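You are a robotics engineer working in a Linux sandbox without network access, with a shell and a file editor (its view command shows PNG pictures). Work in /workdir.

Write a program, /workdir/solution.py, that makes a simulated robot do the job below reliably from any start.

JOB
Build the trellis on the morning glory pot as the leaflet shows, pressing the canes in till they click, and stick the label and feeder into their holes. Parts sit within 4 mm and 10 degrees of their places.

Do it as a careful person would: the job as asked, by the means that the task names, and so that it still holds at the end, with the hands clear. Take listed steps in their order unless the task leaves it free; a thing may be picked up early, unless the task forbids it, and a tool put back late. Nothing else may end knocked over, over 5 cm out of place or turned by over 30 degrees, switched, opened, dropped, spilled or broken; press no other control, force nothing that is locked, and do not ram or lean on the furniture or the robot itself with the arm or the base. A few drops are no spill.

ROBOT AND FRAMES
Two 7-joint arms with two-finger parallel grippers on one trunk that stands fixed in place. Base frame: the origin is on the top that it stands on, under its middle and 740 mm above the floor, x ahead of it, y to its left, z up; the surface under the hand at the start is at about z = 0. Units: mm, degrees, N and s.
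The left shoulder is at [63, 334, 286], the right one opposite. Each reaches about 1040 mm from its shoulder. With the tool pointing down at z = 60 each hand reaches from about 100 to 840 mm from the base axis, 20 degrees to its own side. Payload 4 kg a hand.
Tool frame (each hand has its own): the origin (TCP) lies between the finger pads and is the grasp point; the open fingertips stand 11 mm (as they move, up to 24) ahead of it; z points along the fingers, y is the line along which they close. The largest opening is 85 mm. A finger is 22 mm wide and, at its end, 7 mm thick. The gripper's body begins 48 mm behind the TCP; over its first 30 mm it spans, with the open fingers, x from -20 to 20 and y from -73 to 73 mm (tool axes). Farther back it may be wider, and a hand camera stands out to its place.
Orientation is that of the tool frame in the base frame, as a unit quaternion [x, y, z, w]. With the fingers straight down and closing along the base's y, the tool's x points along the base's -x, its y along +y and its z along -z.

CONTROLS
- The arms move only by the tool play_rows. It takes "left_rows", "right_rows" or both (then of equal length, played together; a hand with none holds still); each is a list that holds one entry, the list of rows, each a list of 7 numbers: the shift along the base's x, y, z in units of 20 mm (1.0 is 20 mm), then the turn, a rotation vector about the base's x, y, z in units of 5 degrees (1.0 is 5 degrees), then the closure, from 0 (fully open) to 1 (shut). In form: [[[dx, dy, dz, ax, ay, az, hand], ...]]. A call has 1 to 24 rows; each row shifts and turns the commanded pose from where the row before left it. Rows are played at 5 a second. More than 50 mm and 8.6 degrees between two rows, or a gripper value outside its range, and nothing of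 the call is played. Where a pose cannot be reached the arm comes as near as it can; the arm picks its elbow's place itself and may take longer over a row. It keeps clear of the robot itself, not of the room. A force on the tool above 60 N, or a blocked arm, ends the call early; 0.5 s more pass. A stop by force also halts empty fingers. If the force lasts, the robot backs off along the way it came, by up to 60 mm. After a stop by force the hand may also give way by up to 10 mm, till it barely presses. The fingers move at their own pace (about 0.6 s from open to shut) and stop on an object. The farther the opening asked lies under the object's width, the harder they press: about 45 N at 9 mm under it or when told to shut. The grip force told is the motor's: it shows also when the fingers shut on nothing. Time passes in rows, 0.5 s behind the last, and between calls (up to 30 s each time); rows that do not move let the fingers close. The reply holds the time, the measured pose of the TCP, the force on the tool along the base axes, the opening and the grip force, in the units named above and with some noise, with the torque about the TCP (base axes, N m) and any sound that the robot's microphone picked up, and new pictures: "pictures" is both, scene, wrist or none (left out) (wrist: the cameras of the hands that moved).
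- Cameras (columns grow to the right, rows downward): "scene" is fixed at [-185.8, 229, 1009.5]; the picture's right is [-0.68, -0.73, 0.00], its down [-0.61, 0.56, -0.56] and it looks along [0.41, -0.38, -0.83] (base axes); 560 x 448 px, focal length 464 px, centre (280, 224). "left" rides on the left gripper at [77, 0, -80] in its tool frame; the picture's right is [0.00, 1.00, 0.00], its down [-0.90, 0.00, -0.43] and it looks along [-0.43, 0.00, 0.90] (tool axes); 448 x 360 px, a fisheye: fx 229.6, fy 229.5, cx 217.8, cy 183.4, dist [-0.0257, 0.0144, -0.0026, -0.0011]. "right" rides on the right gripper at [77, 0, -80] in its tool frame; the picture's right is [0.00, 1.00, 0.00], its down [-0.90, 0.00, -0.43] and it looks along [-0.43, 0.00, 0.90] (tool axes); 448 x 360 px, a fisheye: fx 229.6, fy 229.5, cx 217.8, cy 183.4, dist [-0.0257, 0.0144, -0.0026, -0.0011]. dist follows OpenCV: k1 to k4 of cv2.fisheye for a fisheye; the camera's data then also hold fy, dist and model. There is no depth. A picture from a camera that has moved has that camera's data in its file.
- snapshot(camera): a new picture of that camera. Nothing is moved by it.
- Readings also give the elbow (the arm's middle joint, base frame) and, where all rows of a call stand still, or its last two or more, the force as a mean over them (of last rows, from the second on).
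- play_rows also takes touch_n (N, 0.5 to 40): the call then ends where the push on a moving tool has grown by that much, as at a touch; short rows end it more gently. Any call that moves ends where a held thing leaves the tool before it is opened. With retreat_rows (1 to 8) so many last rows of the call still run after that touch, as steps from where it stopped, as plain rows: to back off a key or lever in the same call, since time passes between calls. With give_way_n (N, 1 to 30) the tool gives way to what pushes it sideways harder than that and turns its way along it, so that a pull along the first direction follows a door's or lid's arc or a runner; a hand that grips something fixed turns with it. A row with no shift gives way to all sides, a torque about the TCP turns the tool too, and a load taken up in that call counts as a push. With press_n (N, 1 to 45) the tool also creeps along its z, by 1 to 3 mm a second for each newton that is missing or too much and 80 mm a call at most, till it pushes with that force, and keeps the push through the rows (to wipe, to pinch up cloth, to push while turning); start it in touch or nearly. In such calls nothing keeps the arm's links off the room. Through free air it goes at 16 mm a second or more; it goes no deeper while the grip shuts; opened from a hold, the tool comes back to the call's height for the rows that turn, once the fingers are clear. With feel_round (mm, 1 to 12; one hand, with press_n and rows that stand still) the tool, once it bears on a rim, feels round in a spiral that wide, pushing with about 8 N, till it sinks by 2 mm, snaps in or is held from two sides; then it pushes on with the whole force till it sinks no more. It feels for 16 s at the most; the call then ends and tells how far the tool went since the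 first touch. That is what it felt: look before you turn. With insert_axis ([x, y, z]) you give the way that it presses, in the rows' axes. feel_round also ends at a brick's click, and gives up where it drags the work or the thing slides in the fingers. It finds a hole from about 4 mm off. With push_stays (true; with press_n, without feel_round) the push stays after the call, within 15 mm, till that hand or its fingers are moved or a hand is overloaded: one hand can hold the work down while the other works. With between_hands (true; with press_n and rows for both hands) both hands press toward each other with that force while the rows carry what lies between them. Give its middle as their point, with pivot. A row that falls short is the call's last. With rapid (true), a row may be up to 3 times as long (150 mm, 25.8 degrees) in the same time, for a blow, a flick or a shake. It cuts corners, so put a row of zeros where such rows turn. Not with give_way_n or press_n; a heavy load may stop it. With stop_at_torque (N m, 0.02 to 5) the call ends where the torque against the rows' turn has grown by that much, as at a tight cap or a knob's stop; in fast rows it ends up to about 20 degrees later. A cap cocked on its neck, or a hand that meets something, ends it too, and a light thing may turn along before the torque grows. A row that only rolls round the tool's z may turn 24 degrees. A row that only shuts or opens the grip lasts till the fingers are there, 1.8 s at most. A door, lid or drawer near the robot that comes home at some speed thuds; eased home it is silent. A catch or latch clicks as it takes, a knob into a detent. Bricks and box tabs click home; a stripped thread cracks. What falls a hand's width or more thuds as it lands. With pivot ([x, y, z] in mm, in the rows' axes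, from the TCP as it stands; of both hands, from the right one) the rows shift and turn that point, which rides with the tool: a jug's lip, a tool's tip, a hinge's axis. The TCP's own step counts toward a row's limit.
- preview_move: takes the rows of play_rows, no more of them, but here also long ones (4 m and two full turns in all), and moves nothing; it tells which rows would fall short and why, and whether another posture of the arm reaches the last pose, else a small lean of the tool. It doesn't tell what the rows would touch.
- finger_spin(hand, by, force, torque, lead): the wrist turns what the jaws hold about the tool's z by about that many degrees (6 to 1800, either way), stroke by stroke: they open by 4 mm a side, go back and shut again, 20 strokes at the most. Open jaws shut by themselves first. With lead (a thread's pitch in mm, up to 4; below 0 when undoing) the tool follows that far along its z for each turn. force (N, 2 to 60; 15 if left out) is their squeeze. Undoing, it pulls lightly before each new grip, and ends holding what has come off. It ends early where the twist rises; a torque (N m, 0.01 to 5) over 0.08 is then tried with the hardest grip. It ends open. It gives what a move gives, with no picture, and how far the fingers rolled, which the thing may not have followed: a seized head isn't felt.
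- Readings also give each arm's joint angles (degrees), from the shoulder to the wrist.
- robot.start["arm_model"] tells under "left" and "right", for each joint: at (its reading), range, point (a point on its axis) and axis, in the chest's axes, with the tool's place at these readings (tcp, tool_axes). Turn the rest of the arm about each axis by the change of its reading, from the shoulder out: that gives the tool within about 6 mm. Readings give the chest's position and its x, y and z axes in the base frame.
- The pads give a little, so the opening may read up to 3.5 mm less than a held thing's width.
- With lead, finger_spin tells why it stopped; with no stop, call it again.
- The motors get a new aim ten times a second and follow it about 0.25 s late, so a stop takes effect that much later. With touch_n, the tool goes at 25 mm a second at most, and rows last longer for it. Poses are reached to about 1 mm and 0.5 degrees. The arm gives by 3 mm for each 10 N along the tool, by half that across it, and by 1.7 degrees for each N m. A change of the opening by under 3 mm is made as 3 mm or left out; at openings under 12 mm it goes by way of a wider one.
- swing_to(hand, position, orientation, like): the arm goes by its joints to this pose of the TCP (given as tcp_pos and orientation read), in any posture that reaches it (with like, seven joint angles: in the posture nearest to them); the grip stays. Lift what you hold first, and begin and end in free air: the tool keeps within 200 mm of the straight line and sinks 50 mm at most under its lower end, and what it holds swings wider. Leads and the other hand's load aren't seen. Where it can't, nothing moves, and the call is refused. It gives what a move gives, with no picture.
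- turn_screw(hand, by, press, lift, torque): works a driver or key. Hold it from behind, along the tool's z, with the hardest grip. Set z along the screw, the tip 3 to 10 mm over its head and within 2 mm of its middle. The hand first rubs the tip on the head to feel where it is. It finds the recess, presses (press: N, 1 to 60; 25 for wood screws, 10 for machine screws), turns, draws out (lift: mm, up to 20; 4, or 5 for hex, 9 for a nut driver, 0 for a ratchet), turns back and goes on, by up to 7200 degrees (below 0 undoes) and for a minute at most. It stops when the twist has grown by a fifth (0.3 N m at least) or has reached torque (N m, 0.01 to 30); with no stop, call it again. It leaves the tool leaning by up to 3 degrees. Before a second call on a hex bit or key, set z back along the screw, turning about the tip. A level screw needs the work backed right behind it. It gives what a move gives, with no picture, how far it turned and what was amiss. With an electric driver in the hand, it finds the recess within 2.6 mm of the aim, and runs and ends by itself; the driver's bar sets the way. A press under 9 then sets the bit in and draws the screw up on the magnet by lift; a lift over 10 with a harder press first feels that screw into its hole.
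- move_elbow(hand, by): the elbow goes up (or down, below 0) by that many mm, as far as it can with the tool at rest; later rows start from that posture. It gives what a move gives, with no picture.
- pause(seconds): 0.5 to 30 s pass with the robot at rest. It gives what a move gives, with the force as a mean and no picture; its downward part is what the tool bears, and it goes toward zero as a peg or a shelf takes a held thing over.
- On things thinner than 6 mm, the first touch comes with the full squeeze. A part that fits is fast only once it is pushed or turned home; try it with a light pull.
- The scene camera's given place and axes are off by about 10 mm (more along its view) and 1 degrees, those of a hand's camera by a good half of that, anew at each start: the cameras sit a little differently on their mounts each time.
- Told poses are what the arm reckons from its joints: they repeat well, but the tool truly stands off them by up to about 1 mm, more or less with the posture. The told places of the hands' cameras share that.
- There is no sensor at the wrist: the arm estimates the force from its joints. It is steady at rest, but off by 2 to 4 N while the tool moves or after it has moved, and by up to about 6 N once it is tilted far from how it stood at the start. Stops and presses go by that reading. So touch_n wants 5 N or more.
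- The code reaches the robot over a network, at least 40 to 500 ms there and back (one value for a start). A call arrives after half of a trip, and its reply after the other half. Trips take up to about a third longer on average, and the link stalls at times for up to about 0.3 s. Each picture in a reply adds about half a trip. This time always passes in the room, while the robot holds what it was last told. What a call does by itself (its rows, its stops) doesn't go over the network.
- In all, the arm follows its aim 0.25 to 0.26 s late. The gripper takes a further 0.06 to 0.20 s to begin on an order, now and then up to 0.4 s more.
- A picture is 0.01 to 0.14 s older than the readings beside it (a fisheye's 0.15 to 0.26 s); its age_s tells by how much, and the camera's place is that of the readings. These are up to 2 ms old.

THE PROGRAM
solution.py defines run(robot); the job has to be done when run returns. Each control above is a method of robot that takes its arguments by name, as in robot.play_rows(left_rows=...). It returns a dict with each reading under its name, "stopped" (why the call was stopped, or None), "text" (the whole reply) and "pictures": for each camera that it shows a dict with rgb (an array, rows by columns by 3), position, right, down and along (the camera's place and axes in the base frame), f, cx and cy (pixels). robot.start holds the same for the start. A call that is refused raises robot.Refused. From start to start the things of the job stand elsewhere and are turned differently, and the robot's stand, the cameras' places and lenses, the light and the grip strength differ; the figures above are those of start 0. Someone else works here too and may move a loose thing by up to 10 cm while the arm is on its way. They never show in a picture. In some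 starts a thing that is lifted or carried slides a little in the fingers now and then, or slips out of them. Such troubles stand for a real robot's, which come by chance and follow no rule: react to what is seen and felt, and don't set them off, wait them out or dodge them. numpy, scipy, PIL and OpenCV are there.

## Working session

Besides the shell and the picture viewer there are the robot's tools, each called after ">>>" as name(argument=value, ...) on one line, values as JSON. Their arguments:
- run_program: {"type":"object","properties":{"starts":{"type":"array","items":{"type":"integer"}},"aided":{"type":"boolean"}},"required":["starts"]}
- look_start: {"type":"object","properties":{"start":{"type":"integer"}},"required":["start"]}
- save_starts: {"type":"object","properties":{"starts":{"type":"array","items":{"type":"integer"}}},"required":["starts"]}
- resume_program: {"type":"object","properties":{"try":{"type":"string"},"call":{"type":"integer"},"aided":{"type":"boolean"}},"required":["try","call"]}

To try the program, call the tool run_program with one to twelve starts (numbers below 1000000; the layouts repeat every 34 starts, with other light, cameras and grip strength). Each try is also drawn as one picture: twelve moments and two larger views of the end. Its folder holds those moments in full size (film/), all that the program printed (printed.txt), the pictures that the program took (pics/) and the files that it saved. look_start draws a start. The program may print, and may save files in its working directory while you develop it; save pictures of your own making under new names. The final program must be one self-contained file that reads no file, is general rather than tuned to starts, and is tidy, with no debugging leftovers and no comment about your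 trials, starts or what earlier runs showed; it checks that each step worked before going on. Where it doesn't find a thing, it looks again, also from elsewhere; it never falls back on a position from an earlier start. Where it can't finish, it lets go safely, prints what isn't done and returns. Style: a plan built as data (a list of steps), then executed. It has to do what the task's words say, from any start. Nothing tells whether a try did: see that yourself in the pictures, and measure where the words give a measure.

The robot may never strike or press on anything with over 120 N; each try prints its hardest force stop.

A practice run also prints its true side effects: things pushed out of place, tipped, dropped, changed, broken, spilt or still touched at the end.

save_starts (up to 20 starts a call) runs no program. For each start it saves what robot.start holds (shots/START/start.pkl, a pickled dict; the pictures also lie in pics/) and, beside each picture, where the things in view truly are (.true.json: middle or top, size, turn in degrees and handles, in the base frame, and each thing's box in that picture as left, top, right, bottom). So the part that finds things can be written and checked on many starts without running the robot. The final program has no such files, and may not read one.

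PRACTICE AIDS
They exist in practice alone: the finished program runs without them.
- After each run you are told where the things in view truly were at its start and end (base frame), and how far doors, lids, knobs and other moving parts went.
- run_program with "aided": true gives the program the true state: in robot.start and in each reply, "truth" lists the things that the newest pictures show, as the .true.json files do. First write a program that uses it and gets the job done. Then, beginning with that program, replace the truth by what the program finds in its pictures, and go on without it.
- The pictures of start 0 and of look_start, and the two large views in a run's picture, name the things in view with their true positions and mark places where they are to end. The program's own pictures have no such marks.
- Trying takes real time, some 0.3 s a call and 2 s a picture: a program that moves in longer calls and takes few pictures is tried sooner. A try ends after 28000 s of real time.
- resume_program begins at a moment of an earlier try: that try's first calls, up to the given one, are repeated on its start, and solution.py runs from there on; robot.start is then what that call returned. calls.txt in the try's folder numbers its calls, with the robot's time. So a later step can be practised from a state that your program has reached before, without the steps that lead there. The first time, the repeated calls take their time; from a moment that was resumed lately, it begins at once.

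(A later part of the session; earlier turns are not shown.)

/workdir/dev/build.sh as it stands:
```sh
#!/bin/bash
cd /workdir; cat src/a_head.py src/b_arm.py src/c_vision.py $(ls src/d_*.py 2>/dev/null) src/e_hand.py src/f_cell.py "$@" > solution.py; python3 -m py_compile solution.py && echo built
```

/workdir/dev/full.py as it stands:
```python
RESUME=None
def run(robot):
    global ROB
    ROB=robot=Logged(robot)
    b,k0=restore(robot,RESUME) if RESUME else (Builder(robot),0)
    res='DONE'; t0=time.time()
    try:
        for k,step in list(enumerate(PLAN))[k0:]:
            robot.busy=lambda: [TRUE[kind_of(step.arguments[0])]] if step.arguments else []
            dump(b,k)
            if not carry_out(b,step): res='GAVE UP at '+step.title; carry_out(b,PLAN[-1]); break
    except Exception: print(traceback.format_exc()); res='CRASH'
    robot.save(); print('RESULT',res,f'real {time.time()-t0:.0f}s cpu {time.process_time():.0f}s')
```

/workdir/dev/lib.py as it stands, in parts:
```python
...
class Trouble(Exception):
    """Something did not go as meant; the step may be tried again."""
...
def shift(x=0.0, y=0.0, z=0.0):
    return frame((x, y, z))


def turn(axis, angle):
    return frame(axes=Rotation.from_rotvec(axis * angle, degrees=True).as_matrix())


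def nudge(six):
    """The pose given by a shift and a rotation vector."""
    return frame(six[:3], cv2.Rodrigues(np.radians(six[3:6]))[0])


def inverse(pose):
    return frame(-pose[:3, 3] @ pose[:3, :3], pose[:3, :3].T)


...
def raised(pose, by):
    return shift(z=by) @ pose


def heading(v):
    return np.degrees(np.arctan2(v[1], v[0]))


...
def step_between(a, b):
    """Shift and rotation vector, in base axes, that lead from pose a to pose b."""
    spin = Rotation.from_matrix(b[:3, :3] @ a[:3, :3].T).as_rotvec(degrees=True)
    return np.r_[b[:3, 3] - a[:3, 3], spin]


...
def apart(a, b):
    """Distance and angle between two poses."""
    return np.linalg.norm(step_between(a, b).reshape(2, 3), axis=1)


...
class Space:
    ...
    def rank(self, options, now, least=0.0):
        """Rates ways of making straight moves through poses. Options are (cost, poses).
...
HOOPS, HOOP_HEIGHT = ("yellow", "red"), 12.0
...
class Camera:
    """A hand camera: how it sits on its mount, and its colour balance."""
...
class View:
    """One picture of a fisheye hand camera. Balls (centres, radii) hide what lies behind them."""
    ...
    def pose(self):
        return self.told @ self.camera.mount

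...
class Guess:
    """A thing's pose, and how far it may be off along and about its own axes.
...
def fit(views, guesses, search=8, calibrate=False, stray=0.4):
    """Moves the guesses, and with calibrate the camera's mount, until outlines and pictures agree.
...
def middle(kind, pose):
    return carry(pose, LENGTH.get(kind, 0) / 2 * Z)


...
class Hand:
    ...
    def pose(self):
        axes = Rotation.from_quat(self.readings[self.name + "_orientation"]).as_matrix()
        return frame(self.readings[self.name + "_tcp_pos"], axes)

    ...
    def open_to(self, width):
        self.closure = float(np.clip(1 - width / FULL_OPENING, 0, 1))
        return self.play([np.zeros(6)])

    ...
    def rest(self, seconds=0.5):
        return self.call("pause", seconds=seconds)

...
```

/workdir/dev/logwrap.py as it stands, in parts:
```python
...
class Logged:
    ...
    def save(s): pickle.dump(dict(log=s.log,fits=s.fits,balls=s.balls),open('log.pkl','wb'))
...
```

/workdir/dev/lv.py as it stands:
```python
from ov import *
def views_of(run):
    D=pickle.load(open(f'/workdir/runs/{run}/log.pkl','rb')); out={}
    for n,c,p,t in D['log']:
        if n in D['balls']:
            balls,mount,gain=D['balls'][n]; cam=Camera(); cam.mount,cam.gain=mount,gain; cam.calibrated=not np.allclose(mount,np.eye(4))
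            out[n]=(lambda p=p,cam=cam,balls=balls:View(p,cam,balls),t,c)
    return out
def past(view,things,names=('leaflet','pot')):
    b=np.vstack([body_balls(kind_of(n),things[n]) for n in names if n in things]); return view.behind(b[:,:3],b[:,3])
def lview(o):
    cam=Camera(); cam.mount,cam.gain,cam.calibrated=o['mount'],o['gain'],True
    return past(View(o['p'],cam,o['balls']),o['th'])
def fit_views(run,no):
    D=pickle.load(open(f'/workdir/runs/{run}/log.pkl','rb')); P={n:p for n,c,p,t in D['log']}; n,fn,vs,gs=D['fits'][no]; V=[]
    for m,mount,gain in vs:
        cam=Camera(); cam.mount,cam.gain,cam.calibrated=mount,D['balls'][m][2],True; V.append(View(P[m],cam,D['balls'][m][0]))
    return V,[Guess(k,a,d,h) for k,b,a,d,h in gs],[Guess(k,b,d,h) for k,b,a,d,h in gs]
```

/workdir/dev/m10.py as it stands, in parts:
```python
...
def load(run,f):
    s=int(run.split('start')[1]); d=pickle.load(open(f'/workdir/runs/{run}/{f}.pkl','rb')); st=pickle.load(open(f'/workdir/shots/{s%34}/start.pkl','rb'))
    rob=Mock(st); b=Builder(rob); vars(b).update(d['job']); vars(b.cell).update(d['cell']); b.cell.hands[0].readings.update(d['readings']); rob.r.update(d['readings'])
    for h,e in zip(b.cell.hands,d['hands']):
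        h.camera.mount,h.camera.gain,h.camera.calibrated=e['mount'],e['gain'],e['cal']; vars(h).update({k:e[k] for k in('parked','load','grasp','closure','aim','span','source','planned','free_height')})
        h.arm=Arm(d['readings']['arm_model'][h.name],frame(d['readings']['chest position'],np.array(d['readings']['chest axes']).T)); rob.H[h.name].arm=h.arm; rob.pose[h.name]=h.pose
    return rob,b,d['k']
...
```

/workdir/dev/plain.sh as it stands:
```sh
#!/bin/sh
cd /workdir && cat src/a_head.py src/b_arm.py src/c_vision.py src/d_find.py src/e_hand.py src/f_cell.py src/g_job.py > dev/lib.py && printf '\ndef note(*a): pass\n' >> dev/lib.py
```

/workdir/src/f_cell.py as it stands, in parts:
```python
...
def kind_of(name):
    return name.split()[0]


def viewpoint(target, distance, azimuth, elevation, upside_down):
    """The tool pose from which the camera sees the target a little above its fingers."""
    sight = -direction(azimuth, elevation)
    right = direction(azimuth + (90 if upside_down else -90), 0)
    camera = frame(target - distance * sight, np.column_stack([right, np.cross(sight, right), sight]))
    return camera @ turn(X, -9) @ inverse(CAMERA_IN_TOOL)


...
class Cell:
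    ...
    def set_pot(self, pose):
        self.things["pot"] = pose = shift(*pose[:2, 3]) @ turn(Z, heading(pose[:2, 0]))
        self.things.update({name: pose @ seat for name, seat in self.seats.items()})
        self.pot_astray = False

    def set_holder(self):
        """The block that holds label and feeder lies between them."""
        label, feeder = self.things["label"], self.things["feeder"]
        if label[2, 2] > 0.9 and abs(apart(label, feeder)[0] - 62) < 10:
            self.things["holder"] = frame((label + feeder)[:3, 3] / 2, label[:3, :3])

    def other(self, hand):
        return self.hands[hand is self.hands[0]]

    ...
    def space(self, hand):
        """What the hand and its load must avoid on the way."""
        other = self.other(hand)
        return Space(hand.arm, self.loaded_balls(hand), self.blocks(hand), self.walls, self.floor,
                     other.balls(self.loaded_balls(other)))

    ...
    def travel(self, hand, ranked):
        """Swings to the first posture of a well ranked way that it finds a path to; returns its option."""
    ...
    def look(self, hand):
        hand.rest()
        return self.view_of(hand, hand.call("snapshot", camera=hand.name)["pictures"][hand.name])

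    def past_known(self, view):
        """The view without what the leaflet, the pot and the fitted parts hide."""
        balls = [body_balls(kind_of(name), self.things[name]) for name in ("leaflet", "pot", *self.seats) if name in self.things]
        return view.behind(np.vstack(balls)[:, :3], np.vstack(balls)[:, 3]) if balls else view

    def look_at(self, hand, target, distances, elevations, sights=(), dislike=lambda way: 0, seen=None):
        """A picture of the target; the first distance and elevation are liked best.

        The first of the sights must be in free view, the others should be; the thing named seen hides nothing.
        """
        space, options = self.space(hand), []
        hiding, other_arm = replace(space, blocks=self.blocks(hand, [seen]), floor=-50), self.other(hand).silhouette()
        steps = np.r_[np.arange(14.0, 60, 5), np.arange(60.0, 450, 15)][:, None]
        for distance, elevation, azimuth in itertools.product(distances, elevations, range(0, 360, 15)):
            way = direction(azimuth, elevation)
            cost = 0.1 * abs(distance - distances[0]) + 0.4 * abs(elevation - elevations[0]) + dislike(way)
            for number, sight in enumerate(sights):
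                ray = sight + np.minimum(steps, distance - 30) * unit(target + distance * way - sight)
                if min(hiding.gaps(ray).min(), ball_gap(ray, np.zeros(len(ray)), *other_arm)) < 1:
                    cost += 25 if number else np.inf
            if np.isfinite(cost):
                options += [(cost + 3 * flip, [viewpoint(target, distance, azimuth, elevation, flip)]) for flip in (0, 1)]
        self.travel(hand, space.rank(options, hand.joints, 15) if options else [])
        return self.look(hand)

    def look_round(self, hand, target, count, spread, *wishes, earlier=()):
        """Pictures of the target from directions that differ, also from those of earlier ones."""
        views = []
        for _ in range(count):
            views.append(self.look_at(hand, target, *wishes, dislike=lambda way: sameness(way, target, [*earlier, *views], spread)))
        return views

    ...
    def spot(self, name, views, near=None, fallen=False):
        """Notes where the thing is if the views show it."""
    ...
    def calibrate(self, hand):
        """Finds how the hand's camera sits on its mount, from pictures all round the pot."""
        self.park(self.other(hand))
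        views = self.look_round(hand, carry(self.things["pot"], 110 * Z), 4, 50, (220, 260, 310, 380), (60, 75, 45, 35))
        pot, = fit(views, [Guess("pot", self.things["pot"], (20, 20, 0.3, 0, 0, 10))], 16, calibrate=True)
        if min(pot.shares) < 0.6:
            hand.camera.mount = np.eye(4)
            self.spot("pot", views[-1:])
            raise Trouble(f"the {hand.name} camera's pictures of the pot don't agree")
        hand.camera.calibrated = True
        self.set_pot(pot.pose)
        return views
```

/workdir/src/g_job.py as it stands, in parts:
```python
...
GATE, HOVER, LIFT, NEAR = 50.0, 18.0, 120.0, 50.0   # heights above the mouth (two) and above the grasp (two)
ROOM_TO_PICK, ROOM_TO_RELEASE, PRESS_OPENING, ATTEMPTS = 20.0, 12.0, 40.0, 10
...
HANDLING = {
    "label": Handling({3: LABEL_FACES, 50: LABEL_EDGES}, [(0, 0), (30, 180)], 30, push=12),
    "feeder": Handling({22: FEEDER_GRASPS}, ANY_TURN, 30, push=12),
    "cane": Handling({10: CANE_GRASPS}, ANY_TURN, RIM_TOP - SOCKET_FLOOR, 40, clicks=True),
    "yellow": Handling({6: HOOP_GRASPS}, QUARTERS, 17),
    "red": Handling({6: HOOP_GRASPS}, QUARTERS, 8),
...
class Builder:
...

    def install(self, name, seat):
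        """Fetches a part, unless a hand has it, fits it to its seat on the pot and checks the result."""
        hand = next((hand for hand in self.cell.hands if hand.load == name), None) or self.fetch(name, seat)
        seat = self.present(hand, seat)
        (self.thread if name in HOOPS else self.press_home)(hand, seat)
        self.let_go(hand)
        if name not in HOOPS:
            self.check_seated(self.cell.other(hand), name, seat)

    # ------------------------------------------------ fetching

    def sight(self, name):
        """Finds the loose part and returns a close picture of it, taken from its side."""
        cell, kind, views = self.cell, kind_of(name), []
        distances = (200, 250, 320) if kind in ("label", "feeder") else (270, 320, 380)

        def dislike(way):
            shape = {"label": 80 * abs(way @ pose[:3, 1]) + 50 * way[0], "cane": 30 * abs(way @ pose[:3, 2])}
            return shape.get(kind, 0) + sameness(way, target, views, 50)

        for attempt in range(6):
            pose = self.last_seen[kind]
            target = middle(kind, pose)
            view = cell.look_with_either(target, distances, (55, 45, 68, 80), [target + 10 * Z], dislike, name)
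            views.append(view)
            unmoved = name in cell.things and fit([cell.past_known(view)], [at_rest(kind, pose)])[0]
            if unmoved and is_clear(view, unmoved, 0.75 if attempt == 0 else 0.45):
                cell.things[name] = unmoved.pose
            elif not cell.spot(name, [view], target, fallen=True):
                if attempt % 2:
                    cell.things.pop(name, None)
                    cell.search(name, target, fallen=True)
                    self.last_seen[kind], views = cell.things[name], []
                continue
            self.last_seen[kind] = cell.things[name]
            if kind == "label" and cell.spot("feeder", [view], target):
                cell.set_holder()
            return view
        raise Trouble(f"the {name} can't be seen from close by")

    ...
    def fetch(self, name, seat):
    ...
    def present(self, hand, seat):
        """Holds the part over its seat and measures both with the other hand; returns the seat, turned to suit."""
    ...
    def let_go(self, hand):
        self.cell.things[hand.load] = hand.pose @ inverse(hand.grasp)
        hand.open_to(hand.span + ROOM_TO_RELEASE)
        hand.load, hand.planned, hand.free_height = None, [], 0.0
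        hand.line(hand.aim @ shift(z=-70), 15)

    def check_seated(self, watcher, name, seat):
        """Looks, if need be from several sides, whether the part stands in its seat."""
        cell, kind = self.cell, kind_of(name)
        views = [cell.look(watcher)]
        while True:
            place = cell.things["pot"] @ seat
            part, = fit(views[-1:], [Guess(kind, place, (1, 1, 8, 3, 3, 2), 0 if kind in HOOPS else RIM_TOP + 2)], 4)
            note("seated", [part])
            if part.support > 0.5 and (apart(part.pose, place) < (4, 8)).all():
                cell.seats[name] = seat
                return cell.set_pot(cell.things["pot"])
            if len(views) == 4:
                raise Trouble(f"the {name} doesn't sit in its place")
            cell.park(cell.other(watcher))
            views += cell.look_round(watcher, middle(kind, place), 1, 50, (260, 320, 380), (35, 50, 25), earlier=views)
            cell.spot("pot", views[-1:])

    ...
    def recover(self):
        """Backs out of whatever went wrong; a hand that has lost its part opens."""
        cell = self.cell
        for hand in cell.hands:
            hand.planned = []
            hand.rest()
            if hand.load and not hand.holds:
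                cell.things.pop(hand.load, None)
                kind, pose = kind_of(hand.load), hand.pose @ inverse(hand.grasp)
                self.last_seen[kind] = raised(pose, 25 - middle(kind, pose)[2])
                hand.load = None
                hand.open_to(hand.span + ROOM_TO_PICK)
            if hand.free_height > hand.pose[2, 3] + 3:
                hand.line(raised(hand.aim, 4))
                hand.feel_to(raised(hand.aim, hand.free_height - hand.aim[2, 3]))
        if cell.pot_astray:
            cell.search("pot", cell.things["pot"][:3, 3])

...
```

```bash
cd /workdir/dev; export OMP_NUM_THREADS=1 OPENBLAS_NUM_THREADS=1; cat > x_k.py <<'E'
from lv import *
S=[o for o in pickle.load(open('calsets.pkl','rb')) if not(o['run']=='037_start17' and o['no']<3)]
def strat(views,pose,searches):
    for s in searches:
        pot,=fit(views,[Guess("pot",pose,(20,20,0.3,0,0,10))],s,calibrate=True); pose=shift(*pot.pose[:2,3])@turn(Z,heading(pot.pose[:2,0]))
        if min(pot.shares)>0.75: break
    return pot
names=eval(sys.argv[1]); res={n:[] for n in names}; T={n:0 for n in names}
rng=np.random.default_rng(1)
for o in S[::2]:
    cam=Camera(); cam.gain=o['gain']; views=[View(p,cam,b) for p,b in zip(o['pics'],o['balls'])]
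    for k in range(3):
        e=rng.normal(size=6)*[6,6,11,.7,.7,.7]; d=rng.normal(size=3)*[12,12,2]
        for n in names:
            cam.mount=o['mount']@nudge(e); t=time.time()
            pot=strat(views,shift(d[0],d[1],-o['after'][2,3])@o['after']@turn(Z,d[2]),n); T[n]+=time.time()-t
            err=step_between(o['mount'],cam.mount); res[n].append((min(pot.shares),np.linalg.norm(err[:3]),np.linalg.norm(err[3:])))
for n in names:
    r=np.array(res[n]); ok=r[:,0]>0.6
    print(n,'ok',ok.sum(),'/',len(r),'bad accepted',(ok&(r[:,1]>1.5)).sum(),'max err',r[ok,1:].max(0),'min share ok',np.sort(r[ok,0])[:4],'t',round(T[n]/len(r),2))
E
(python3 x_k.py "[(16,),(16,16,16),(40,)]" & python3 x_k.py "[(40,16,16),(40,40,40),(30,30,30)]"; wait)
```

```text
(16,) ok 56 / 63 bad accepted 0 max err [0.9  0.43] min share ok [0.78 0.78 0.78 0.8 ] t 0.1
(16, 16, 16) ok 59 / 63 bad accepted 0 max err [0.9  0.43] min share ok [0.78 0.78 0.78 0.8 ] t 0.11
(40,) ok 62 / 63 bad accepted 0 max err [0.9  0.43] min share ok [0.78 0.78 0.78 0.8 ] t 0.28
(40, 16, 16) ok 62 / 63 bad accepted 0 max err [0.9  0.43] min share ok [0.78 0.78 0.78 0.8 ] t 0.27
(40, 40, 40) ok 62 / 63 bad accepted 0 max err [0.9  0.43] min share ok [0.78 0.78 0.78 0.8 ] t 0.28
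(30, 30, 30) ok 63 / 63 bad accepted 0 max err [0.9  0.43] min share ok [0.78 0.78 0.78 0.8 ] t 0.17
```

```bash
cd /workdir; export OMP_NUM_THREADS=1 OPENBLAS_NUM_THREADS=1; cp -r src src_old4; python3 - <<'E'
import re
p='src/f_cell.py'; s=open(p).read()
old=s[s.index('        pot, = fit(views, [Guess("pot", self.things["pot"], (20, 20'):]
new='''        for search in (30, 45, 30):
            pot, = fit(views, [Guess("pot", self.things["pot"], (20, 20, 0.3, 0, 0, 10))], search, calibrate=True)
            self.set_pot(pot.pose)
            if min(pot.shares) > 0.65:
                hand.camera.calibrated = True
                return views
        hand.camera.mount = np.eye(4)
        self.spot("pot", views)
        raise Trouble(f"the {hand.name} camera's pictures of the pot don't agree")
'''
open(p,'w').write(s.replace(old,new))
E
cd dev; cat > x_l.py <<'E'
from lv import *
S=[o for o in pickle.load(open('calsets.pkl','rb'))]
for o in S:
    cam=Camera(); cam.gain=o['gain']; views=[View(p,cam,b) for p,b in zip(o['pics'],o['balls'])]; pose=o['before']
    for k,s in enumerate((30,45,30)):
        pot,=fit(views,[Guess("pot",pose,(20,20,0.3,0,0,10))],s,calibrate=True); pose=shift(*pot.pose[:2,3])@turn(Z,heading(pot.pose[:2,0]))
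        if min(pot.shares)>0.65: break
    e=step_between(o['mount'],cam.mount)
    if k or min(pot.shares)<0.8 or np.abs(e).max()>0.3: print(o['run'],o['no'],k,np.round(pot.shares,2),e,step_between(np.eye(4),cam.mount))
E
python3 x_l.py; python3 x_k.py "[(30,45,30)]"; cd ..; grep -n "" runs/037_start13/printed.txt | sed -n '/=== step 3/,$p' | cut -c1-230 | head -70
```

```text
035_start8 0 0 [0.98 0.97 0.9  0.78] [0. 0. 0. 0. 0. 0.] [ 1.05  1.43  4.54 -0.25 -0.07  0.74]
036_start1 0 0 [0.96 0.92 0.9  0.8 ] [0. 0. 0. 0. 0. 0.] [ 1.27 -2.4  12.43 -0.79  0.    0.23]
037_start17 0 0 [0.95 0.93 0.92 0.84] [ 7.14  4.15  3.05  0.35 -0.79  1.26] [ 4.09  3.86 13.29 -0.63  0.93  0.37]
037_start17 1 1 [0.97 0.95 0.92 0.85] [-11.6    6.09  16.99   1.98   1.57   1.67] [ 3.9   3.79 13.38 -0.65  1.01  0.35]
037_start17 2 0 [0.98 0.9  0.86 0.78] [ 0.71  0.29  1.71  0.1   0.66 -0.71] [ 4.18  4.15 13.43 -0.55  1.02  0.17]
(30, 45, 30) ok 63 / 63 bad accepted 0 max err [0.9  0.43] min share ok [0.78 0.78 0.78 0.8 ] t 0.18
109:=== step 3 at call 180: press cane 1 into its socket
110:   #188 snap left
111:   #189 t425.9 play_ l  p[277.6, 39.1, 185.4] F[1.1, -1.4, -0.2] w30.0/0.0 
112:   #191 t434.5 play_ l {'touch_n': 8.0} p[132.1, 13.6, 84.0] F[1.2, -0.6, 1.9] w30.0/0.1 
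113:   #193 snap left
114:  fit15 refine cane sup .99/.96 v189 moved [ 0.85 -1.52  0.83 -0.13 -0.1  -0.  ] at [139.6   71.08  17.42] err [-0.4  -0.92  0.42] yaw 79.1/167.0 tilt 90.0/90
115:  fit16 refine cane sup .84/.74 v154 moved [ 0.7   1.14 -0.34 -0.27  0.37  0.  ] at [140.26  71.43  18.39] err [ 0.26 -0.57  1.39] yaw -102.6/167.0 tilt 89.7/90
116:  fit17 refine cane sup .99/.96 v189 moved [ 0.85 -1.52  0.83 -0.13 -0.1  -0.  ] at [139.6   71.08  17.42] err [-0.4  -0.92  0.42] yaw 79.1/167.0 tilt 90.0/90
117:  fit18 refine cane sup .84/.74 v154 moved [ 0.7   1.14 -0.34 -0.27  0.37  0.  ] at [140.26  71.43  18.39] err [ 0.26 -0.57  1.39] yaw -102.6/167.0 tilt 89.7/90
118:   #194 t437.6 play_ l  p[133.1, 13.8, 69.6] F[1.6, -1.8, -0.5] w30.0/0.0 
119:   #195 t438.6 play_ l  p[133.0, 13.6, 69.8] F[1.6, -1.9, -0.5] w30.0/0.0 
120:   #196 t441.0 play_ l {'touch_n': 8.0} p[132.8, 12.9, 34.3] F[0.5, -0.4, -0.6] w30.0/0.1 
121:   #197 t442.4 play_ l  p[132.7, 13.0, 34.1] F[0.6, -0.5, -0.5] w10.8/48.7 
122:   #198 t444.3 play_ l  p[132.7, 12.8, 74.9] F[1.5, -0.1, -2.9] w10.8/49.0 
123:   #199 t445.9 play_ l  p[132.6, 13.3, 154.8] F[1.6, -1.0, -1.2] w10.8/48.7 
124:   #200 t446.9 play_ l  p[132.6, 13.3, 174.9] F[2.4, -1.3, -2.5] w10.8/49.2 
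125:   #201 t454.0 play_ l {'touch_n': 8.0} p[251.9, -90.2, 174.3] F[0.3, 1.2, -1.2] w10.8/48.8 
126:   #202 t456.3 play_ l {'touch_n': 8.0} p[251.5, -90.4, 135.8] F[1.0, -0.6, 0.8] w10.8/48.7 
127:   #203 t457.7 play_ l  p[251.5, -90.4, 135.9] F[0.9, -0.6, 1.0] w14.8/0.0 
128:   #205 t461.2 play_ l  p[251.5, -90.4, 135.8] F[0.9, -0.7, 1.0] w0.0/38.6 
129:press cane 1 into its socket: the cane 1 is not between the fingers
130:--- trouble206
131:   #208 t465.1 play_ l  p[251.5, -90.4, 135.8] F[0.9, -0.6, 1.0] w30.0/0.0 
132:   #209 t466.1 play_ l  p[251.5, -90.3, 140.0] F[1.4, 0.2, -1.1] w30.0/0.0 
133:   #210 t467.5 play_ l {'touch_n': 8.0} p[251.4, -90.4, 154.6] F[0.7, 0.3, -1.4] w30.0/0.1 
134:   #219 snap right
135:SIGHT cane 1 at [267.96  45.18  16.61] err [-0.04  1.18 -0.39] yaw 78.0/-12.0 tilt 89.9/90
136:   #224 t502.4 play_ l  p[225.5, 615.7, 539.7] F[0.4, 0.1, -0.4] w30.0/0.1 
137:   #228 t514.4 play_ l {'touch_n': 8.0} p[256.5, -12.0, 85.2] F[-0.7, 0.1, 0.9] w30.0/0.1 
138:   #230 snap left
139:  fit19 refine cane sup 1/.91 v191 moved [ 1.87 -0.45  2.56  0.12  0.34  0.  ] at [268.15  42.53  19.3 ] err [ 0.15 -1.47  2.3 ] yaw 78.0/-12.0 tilt 89.6/90
140:  fit20 refine cane sup .82/.77 v159 moved [ 2.11  0.82  1.54  0.12 -0.17 -0.  ] at [268.8   46.58  18.31] err [0.8  2.58 1.31] yaw 78.0/-12.0 tilt 90.2/90
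141:  fit21 refine cane sup 1/.91 v191 moved [ 1.87 -0.45  2.56  0.12  0.34  0.  ] at [268.15  42.53  19.3 ] err [ 0.15 -1.47  2.3 ] yaw 78.0/-12.0 tilt 89.6/90
142:  fit22 refine cane sup .82/.77 v159 moved [ 2.11  0.82  1.54  0.12 -0.17 -0.  ] at [268.8   46.58  18.31] err [0.8  2.58 1.31] yaw 78.0/-12.0 tilt 90.2/90
143:   #231 t517.4 play_ l  p[255.5, -14.4, 72.8] F[1.2, -0.3, 1.0] w30.0/0.0 
144:   #232 t518.4 play_ l  p[255.8, -14.5, 73.0] F[1.2, -0.3, 1.0] w30.0/0.0 
145:   #233 t520.6 play_ l {'touch_n': 8.0} p[256.1, -14.5, 47.5] F[0.1, 0.7, 2.1] w30.0/0.1 ['stopped in row 8 (left hand): the force on the tool changed by as much as was asked; the commanded pose now li']
146:   #234 t522.0 play_ l  p[256.6, -14.7, 72.6] F[0.6, 0.5, -1.8] w30.0/0.0 
147:   #235 t523.4 play_ l  p[256.5, -14.7, 72.3] F[0.6, 0.4, -1.7] w20.0/0.1 
148:   #236 t526.0 play_ l {'touch_n': 8.0} p[256.8, -14.4, 41.6] F[0.6, 1.1, 0.6] w20.0/0.1 ['stopped in row 8 (left hand): the force on the tool changed by as much as was asked; the commanded pose now li']
149:   #237 t527.4 play_ l  p[256.3, -14.6, 42.3] F[-0.4, 1.2, 2.3] w9.6/48.5 
150:   #238 t529.2 play_ l  p[256.2, -14.6, 81.4] F[0.0, -0.4, -1.7] w9.6/49.1 
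151:   #239 t530.8 play_ l  p[255.6, -14.5, 162.0] F[0.9, -0.2, -2.6] w9.6/48.4 
152:   #243 t542.7 play_ l {'touch_n': 8.0} p[422.1, -305.8, 328.6] F[3.2, 1.4, 2.1] w9.6/49.2 
153:   #244 t544.3 play_ r  p[224.9, -615.9, 540.4] F[-0.2, 0.1, -1.6] w85.2/0.1 
154:   #248 snap right
155:   #252 snap right
156:  fit23 present pot sup .88/.76 v394 moved [ 0.76  2.65  0.16  0.    0.   -0.17] at [ 355.89 -259.    106.16] err [0.89 1.   0.16] yaw -0.1/-90.0 tilt 0.0/0
157:  fit24 measure pot sup .89/.76 v395 moved [ 0.03 -0.    0.24  0.    0.    0.01] at [ 355.92 -259.    106.24] err [0.92 1.   0.24] yaw -0.1/-90.0 tilt 0.0/0
158:  fit24 measure cane sup .95/.82 v98 moved [ 0.08  1.28 -0.69  0.54 -0.53  0.  ] at [ 421.71 -329.46  269.84] err [0.71 0.54 0.84] yaw 90.0/-66.0 tilt 1.0/1
159:   #253 t559.5 play_ l  p[422.0, -301.3, 324.0] F[3.9, -0.3, 1.9] w9.6/49.0 
160:   #254 t560.5 play_ l  p[421.9, -301.5, 320.3] F[2.8, 0.6, 2.2] w9.6/48.3 
161:   #255 t561.5 play_ l  p[422.7, -300.8, 318.2] F[2.4, 0.7, 0.6] w9.6/48.9 
162:   #256 t562.5 play_ l  p[421.4, -301.8, 316.4] F[3.0, 0.8, 2.4] w9.6/48.9 
163:   #258 t566.5 play_ l {'touch_n': 8.0} p[422.0, -301.3, 302.2] F[2.9, 0.7, 0.8] w9.6/48.8 
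164:   #259 t568.3 play_ l {'touch_n': 8.0} p[422.2, -301.4, 283.3] F[3.4, 1.2, 6.0] w9.6/48.8 
165:   #260 t569.7 play_ l  p[422.1, -301.9, 283.2] F[3.0, 1.7, 7.4] w9.6/49.7 
166:   #261 t571.1 play_ l  p[421.9, -302.3, 283.1] F[2.4, 2.2, 9.5] w9.6/49.0 
167:   #262 t572.5 play_ l  p[421.7, -301.8, 283.0] F[2.2, 2.1, 11.4] w9.6/49.0 
168:   #263 t573.9 play_ l  p[421.2, -303.0, 282.9] F[2.5, 2.0, 13.2] w9.6/48.8 
169:   #264 t575.2 play_ l  p[421.7, -302.0, 281.7] F[3.5, 2.3, 14.6] w9.6/49.2 ['heard: snap']
170:   #265 t576.4 play_ l  p[422.0, -300.9, 280.7] F[3.5, 1.8, 0.7] w0.0/38.7 ['stopped in row 1 (left hand): the held thing left the tool; the commanded pose is now the measured one']
171:press cane 1 into its socket: stopped in row 1 (left hand): the held thing left the tool; the commanded pose is now the measured one
172:--- trouble265
173:   #267 t579.1 play_ l  p[422.0, -300.7, 280.6] F[2.5, 0.0, 0.6] w30.0/0.1 
174:   #268 t580.0 play_ l  p[422.2, -300.4, 284.6] F[3.1, 0.5, 0.7] w30.0/0.1 
175:   #269 t584.0 play_ l {'touch_n': 8.0} p[422.7, -300.6, 361.9] F[2.9, 1.5, -1.0] w30.0/0.1 
176:press cane 1 into its socket: no hand can get a view
177:--- trouble276
178:press cane 1 into its socket: no hand can get a view
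```

```bash
cd /workdir; export OMP_NUM_THREADS=1 OPENBLAS_NUM_THREADS=1; python3 - <<'E'
def sub(p,old,new):
    s=open(p).read(); assert s.count(old)==1,(p,old,s.count(old)); open(p,'w').write(s.replace(old,new))
f='src/f_cell.py'; g='src/g_job.py'
sub(f,'''                    cost += 25 if number else np.inf
            if np.isfinite(cost):
                options += [(cost + 3 * flip, [viewpoint(target, distance, azimuth, elevation, flip)]) for flip in (0, 1)]
        self.travel(hand, space.rank(options, hand.joints, 15) if options else [])
''','''                    cost += 25 if number else 500
            options += [(cost + 3 * flip, [viewpoint(target, distance, azimuth, elevation, flip)]) for flip in (0, 1)]
        self.travel(hand, space.rank(options, hand.joints, 15))
''')
sub(f,'The first of the sights must be in free view, the others should be; the thing named seen hides nothing.','The sights, above all the first, should be in free view; the thing named seen hides nothing.')
sub(f,'''    def set_holder(self):''','''    def set_seat(self, name, seat):
        self.seats[name], self.things[name] = seat, self.things["pot"] @ seat

    def set_holder(self):''')
sub(g,'''        seat = self.present(hand, seat)
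        (self.thread if name in HOOPS else self.press_home)(hand, seat)
        self.let_go(hand)
        if name not in HOOPS:
''','''        seat, clicks = self.present(hand, seat), hand.clicks
        try:
            (self.thread if name in HOOPS else self.press_home)(hand, seat)
        except Trouble:
            if hand.clicks == clicks:   # what has clicked is fast, and must not be pulled at again
                raise
        self.let_go(hand)
        if hand.clicks > clicks:
            self.cell.set_seat(name, seat)
        elif name not in HOOPS:
''')
sub(g,'''                cell.seats[name] = seat
                return cell.set_pot(cell.things["pot"])
''','''                return cell.set_seat(name, seat)
''')
sub(g,'''            pose = self.last_seen[kind]
''','''            pose = cell.things.get(name, self.last_seen[kind])
''')
sub(g,'''            hand.planned = []
            hand.rest()
            if hand.load and not hand.holds:
                cell.things.pop(hand.load, None)
                kind, pose = kind_of(hand.load), hand.pose @ inverse(hand.grasp)
                self.last_seen[kind] = raised(pose, 25 - middle(kind, pose)[2])
                hand.load = None
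                hand.open_to(hand.span + ROOM_TO_PICK)
''','''            hand.rest()
            if hand.load and not hand.holds:
                cell.things.pop(hand.load, None)
                kind, pose = kind_of(hand.load), hand.pose @ inverse(hand.grasp)
                self.last_seen[kind] = raised(pose, 25 - middle(kind, pose)[2])
                if kind not in HOOPS and hand.planned and apart(hand.pose, hand.planned[0])[0] < HANDLING[kind].depth + GATE:
                    cell.things[hand.load] = hand.planned[0] @ inverse(hand.grasp)   # it may have dropped into its hole
                hand.load = None
                hand.open_to(hand.span + ROOM_TO_PICK)
            hand.planned = []
''')
E
grep -n "last_seen" src/g_job.py; cat dev/mock.py
```

```text
77:        self.cell, self.last_seen = Cell(robot), {}
95:            self.last_seen[kind] = cell.things[kind]
127:            pose = cell.things.get(name, self.last_seen[kind])
138:                    self.last_seen[kind], views = cell.things[name], []
140:            self.last_seen[kind] = cell.things[name]
188:        cell.things[name] = self.last_seen[kind] = part.pose
402:                self.last_seen[kind] = raised(pose, 25 - middle(kind, pose)[2])
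import sys; sys.path.insert(0,'/workdir')
import pickle,json,time,numpy as np, lib as S
from lib import *
np.set_printoptions(precision=1,suppress=True,linewidth=200)
class Mock:
    Refused=RuntimeError
    def __init__(s,st):
        s.start=st; s.r={k:v for k,v in st.items() if k!='pictures'}; s.n=0; s.swings=0
        s.H={n:Hand(None,n,dict(s.r)) for n in('left','right')}; s.pose={n:s.H[n].pose for n in s.H}; s.cell=None; s.minslack=99
    def out(s): s.n+=1; return dict(s.r,stopped=None,text='heard: snap')
    def set(s,h,q,p):
        s.pose[h]=p; s.r[h+'_joint angles']=list(q); s.r[h+'_tcp_pos']=list(p[:3,3]); s.r[h+'_orientation']=list(Rotation.from_matrix(p[:3,:3]).as_quat())
    def swing_to(s,hand,position,orientation,like):
        s.swings+=1; s.set(hand,like,frame(position,Rotation.from_quat(orientation).as_matrix())); return s.out()
    def play_rows(s,**k):
        for h in ('left','right'):
            if h+'_rows' not in k: continue
            q=np.array([s.r[h+'_joint angles']]); p=s.pose[h]
            for row in k[h+'_rows'][0]:
                st=np.array(row[:6])*[20,20,20,5,5,5]; assert np.linalg.norm(st[:3])<50 and np.linalg.norm(st[3:])<8.6,st
                p=frame(p[:3,3]+st[:3],nudge(st)[:3,:3]@p[:3,:3]); q,left=s.H[h].arm.follow(q,p[None],4)
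                s.minslack=min(s.minslack,Arm.slack(q)[0]); w=85*(1-row[6])
            s.set(h,q[0],p); s.r[h+'_grip_width']=w if w>1 else s.thick; s.r[h+'_contact_force']=[0,0,0]
        return s.out()
    def pause(s,seconds): return s.out()
    def snapshot(s,camera):
        c=s.pose[camera]@CAMERA_IN_TOOL; pic=dict(s.start['pictures'][camera],position=c[:3,3],right=c[:3,0],down=c[:3,1],along=c[:3,2]); return dict(s.out(),pictures={camera:pic})
def truth(s):
    T=json.load(open(f'/workdir/shots/{s}/truth.json')); t=lambda n:[a for a in T if a['name']==n]; th={}
    a=t('morning glory pot')[0]; th['pot']=[shift(*a['centre'][:2])@turn(Z,a['yaw']+90)]
    for n in('yellow','red'): a=t(n+' hoop')[0]; th[n]=[shift(*a['centre'][:2])@turn(Z,a['yaw'])]
    for n in('label','feeder'): a=t('plant '+n)[0]; th[n]=[shift(*a['centre'][:2],6)@turn(Z,a['yaw']+90)]
    a=t('trellis leaflet')[0]; th['leaflet']=[shift(*a['centre'][:2])@turn(Z,a['yaw']+90)]
    th['cane']=[shift(*a['centre'][:2])@turn(Z,(a['yaw']+90)%180-90+90)@lying('cane',16.5) for a in t('green cane')]
    return th
def fake_fit(views,guesses,*a,**k):
    for g in guesses: g.shares,g.votes=[1],100
    return guesses
def play(s,verbose=True):
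    st=pickle.load(open(f'/workdir/shots/{s}/start.pkl','rb')); th=truth(s); rob=Mock(st); b=Builder(rob); cell=b.cell
    S.fit=fake_fit; S.find=lambda views,kind,fallen=False: th[kind][(len(cell.seats)-2)%len(th[kind]) if kind=='cane' else 0]
    info=[]; lr=Cell.look_round; cg=Builder.reach_over
    def look_round(self,hand,target,*a,**k):
        V=lr(self,hand,target,*a,**k); W=[v.pose[:3,3]-target for v in V]
        info.append(f"{max(min(a,180-a) for a in [angle_between(u,w) for u in W for w in W]):.0f}/{max(map(np.linalg.norm,W))/10:.0f}"); return V
    def choose(self,name,seat):
        h,g=cg(self,name,seat); k=[i for i,x in enumerate(HANDLING[kind_of(name)].grasps[h.span]) if x[1] is g][0]; info.append(f'{name[0]}{name[-1]}:{h.name[0].upper()}{k}'); return h,g
    S.note=lambda n,x: info.append(f'P{len(x)}{x[:1]}'.replace(' ','')) if n=='pairs' else None
    Cell.look_round=look_round; Builder.reach_over=choose; t0=time.time()
    try:
        for step in PLAN:
            if step.arguments: rob.thick=list(HANDLING[kind_of(step.arguments[0])].grasps)[0]
            step.action(b,*step.arguments)
        res='OK'
    except Trouble as e:
        import traceback; res=f"FAIL {step.title}: {e} @"+">".join(f.name for f in traceback.extract_tb(e.__traceback__)[1:])
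    Cell.look_round=lr; Builder.reach_over=cg
    print(s,res,f'calls {rob.n} sw {rob.swings} slack {rob.minslack:.0f} {time.time()-t0:.0f}s',' '.join(info) if verbose else '',flush=True)
if __name__=='__main__':
    for s in map(int,sys.argv[1:]): play(s)
```

```bash
cd /workdir; export OMP_NUM_THREADS=1 OPENBLAS_NUM_THREADS=1; python3 - <<'E'
def sub(p,old,new):
    s=open(p).read(); assert s.count(old)==1,(p,old,s.count(old)); open(p,'w').write(s.replace(old,new))
f='src/f_cell.py'; g='src/g_job.py'
s=open(g).read()
a=s.index('    def install('); b=s.index('    # ------------------------------------------------ fetching')
s=s[:a]+'''    def install(self, name, seat):
        """Fetches a part, unless a hand has it, fits it to its seat on the pot and checks the result."""
        cell = self.cell
        hand = next((hand for hand in cell.hands if hand.load == name), None) or self.fetch(name, seat)
        seat, clicks = self.present(hand, seat), hand.clicks
        try:
            (self.thread if name in HOOPS else self.press_home)(hand, seat)
        except Trouble:
            if hand.holds and hand.clicks == clicks:    # otherwise it is fast, or may have dropped into place
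                raise
        self.let_go(hand)
        if hand.clicks > clicks:
            cell.set_seat(name, seat)
        elif HANDLING[kind_of(name)].clicks:
            cell.things[name] = cell.things["pot"] @ seat
            raise Trouble(f"the {name} left the fingers before it clicked")
        elif name not in HOOPS:
            self.check_seated(cell.other(hand), name, seat)

'''+s[b:]
open(g,'w').write(s)
sub(g,'''                if kind not in HOOPS and hand.planned and apart(hand.pose, hand.planned[0])[0] < HANDLING[kind].depth + GATE:
                    cell.things[hand.load] = hand.planned[0] @ inverse(hand.grasp)   # it may have dropped into its hole
''','')
sub(g,'''            hand.planned = []
            if hand.free_height''','''            if hand.free_height''')
sub(g,'''            hand.rest()
            if hand.load and not hand.holds:''','''            hand.planned = []
            hand.rest()
            if hand.load and not hand.holds:''')
sub(g,'''                    self.last_seen[kind], views = cell.things[name], []
''','''                    views = []
''')
sub('dev/mock.py','S.find=lambda views,kind,fallen=False:','S.find=lambda views,kind,near=None,fallen=False:')
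sub('dev/mock.py',"return dict(s.r,stopped=None,text='heard: snap')","return dict(s.r,stopped=None,text='heard: snap' if s.thick==10 else '')")
sub('dev/mock.py',"s.cell=None;","s.cell=None; s.thick=0;")
E
sh dev/plain.sh; cd dev; (python3 mock.py 0 1 2 3 & python3 mock.py 4 5 6 9; wait) | cut -c1-330
```

```text
4 OK calls 560 sw 195 slack 3 55s 32/31 85/22 ll:R12 16/26 fr:R56 12/21 c1:R14 19/26 c2:R12 28/21 c3:R12 15/21 c4:R6 28/21 yw:R3 30/27 P1[(30,[75,0])] rd:R33 30/27 P2[(27,[75,0])]
0 OK calls 605 sw 240 slack 1 75s 84/22 85/31 ll:R1 80/26 fr:R88 64/32 c1:R15 60/26 c2:L6 87/32 c3:R15 64/26 c4:L15 87/32 yw:R21 52/27 P4[(20,[30,15])] rd:R0 45/27 P5[(9,[15,0])]
5 OK calls 551 sw 186 slack 1 70s 85/22 84/22 ll:L8 72/32 fr:R111 60/32 c1:R18 76/21 c2:L18 64/26 c3:R18 64/26 c4:L15 64/32 yw:R57 48/27 P4[(11,[15,15])] rd:R39 48/27 P6[(9,[0,15])]
1 OK calls 541 sw 176 slack 0 70s 90/22 85/22 ll:L8 72/32 fr:L101 55/32 c1:R18 71/21 c2:L17 71/32 c3:R15 60/26 c4:L15 71/32 yw:L66 55/27 P4[(10,[15,15])] rd:R36 45/27 P7[(9,[0,15])]
6 OK calls 554 sw 189 slack 11 70s 70/22 85/22 ll:L8 71/32 fr:R110 60/32 c1:R17 60/32 c2:L6 81/26 c3:R15 64/21 c4:L15 80/32 yw:R3 60/27 P4[(10,[15,15])] rd:R39 60/27 P5[(8,[15,0])]
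2 OK calls 543 sw 178 slack 7 69s 78/22 85/22 ll:L5 64/32 fr:R99 60/32 c1:R17 60/32 c2:L6 81/32 c3:R15 40/26 c4:L6 80/32 yw:R3 60/27 P4[(10,[15,15])] rd:R27 60/27 P5[(10,[15,0])]
9 OK calls 568 sw 203 slack 0 70s 56/22 85/22 ll:R5 41/21 fr:R123 37/26 c1:R23 48/32 c2:L3 80/26 c3:R21 40/26 c4:L0 81/32 yw:R51 37/27 P2[(23,[45,15])] rd:R9 24/27 P3[(18,[45,0])]
3 OK calls 557 sw 192 slack 7 57s 32/31 85/22 ll:R5 28/26 fr:R2 12/21 c1:R12 19/26 c2:R12 26/17 c3:R18 12/26 c4:R18 28/21 yw:R9 30/27 P1[(29,[75,0])] rd:R49 42/32 P2[(34,[75,0])]
```

```bash
cd /workdir; python3 - <<'E'
p='dev/full.py'; s=open(p).read()
s=s.replace("robot.save(); print('RESULT'","robot.save(); print('='*1500); print('RESULT'")
open(p,'w').write(s)
E
dev/build.sh src/g_job.py dev/logwrap.py dev/full.py
```

```text
built
```

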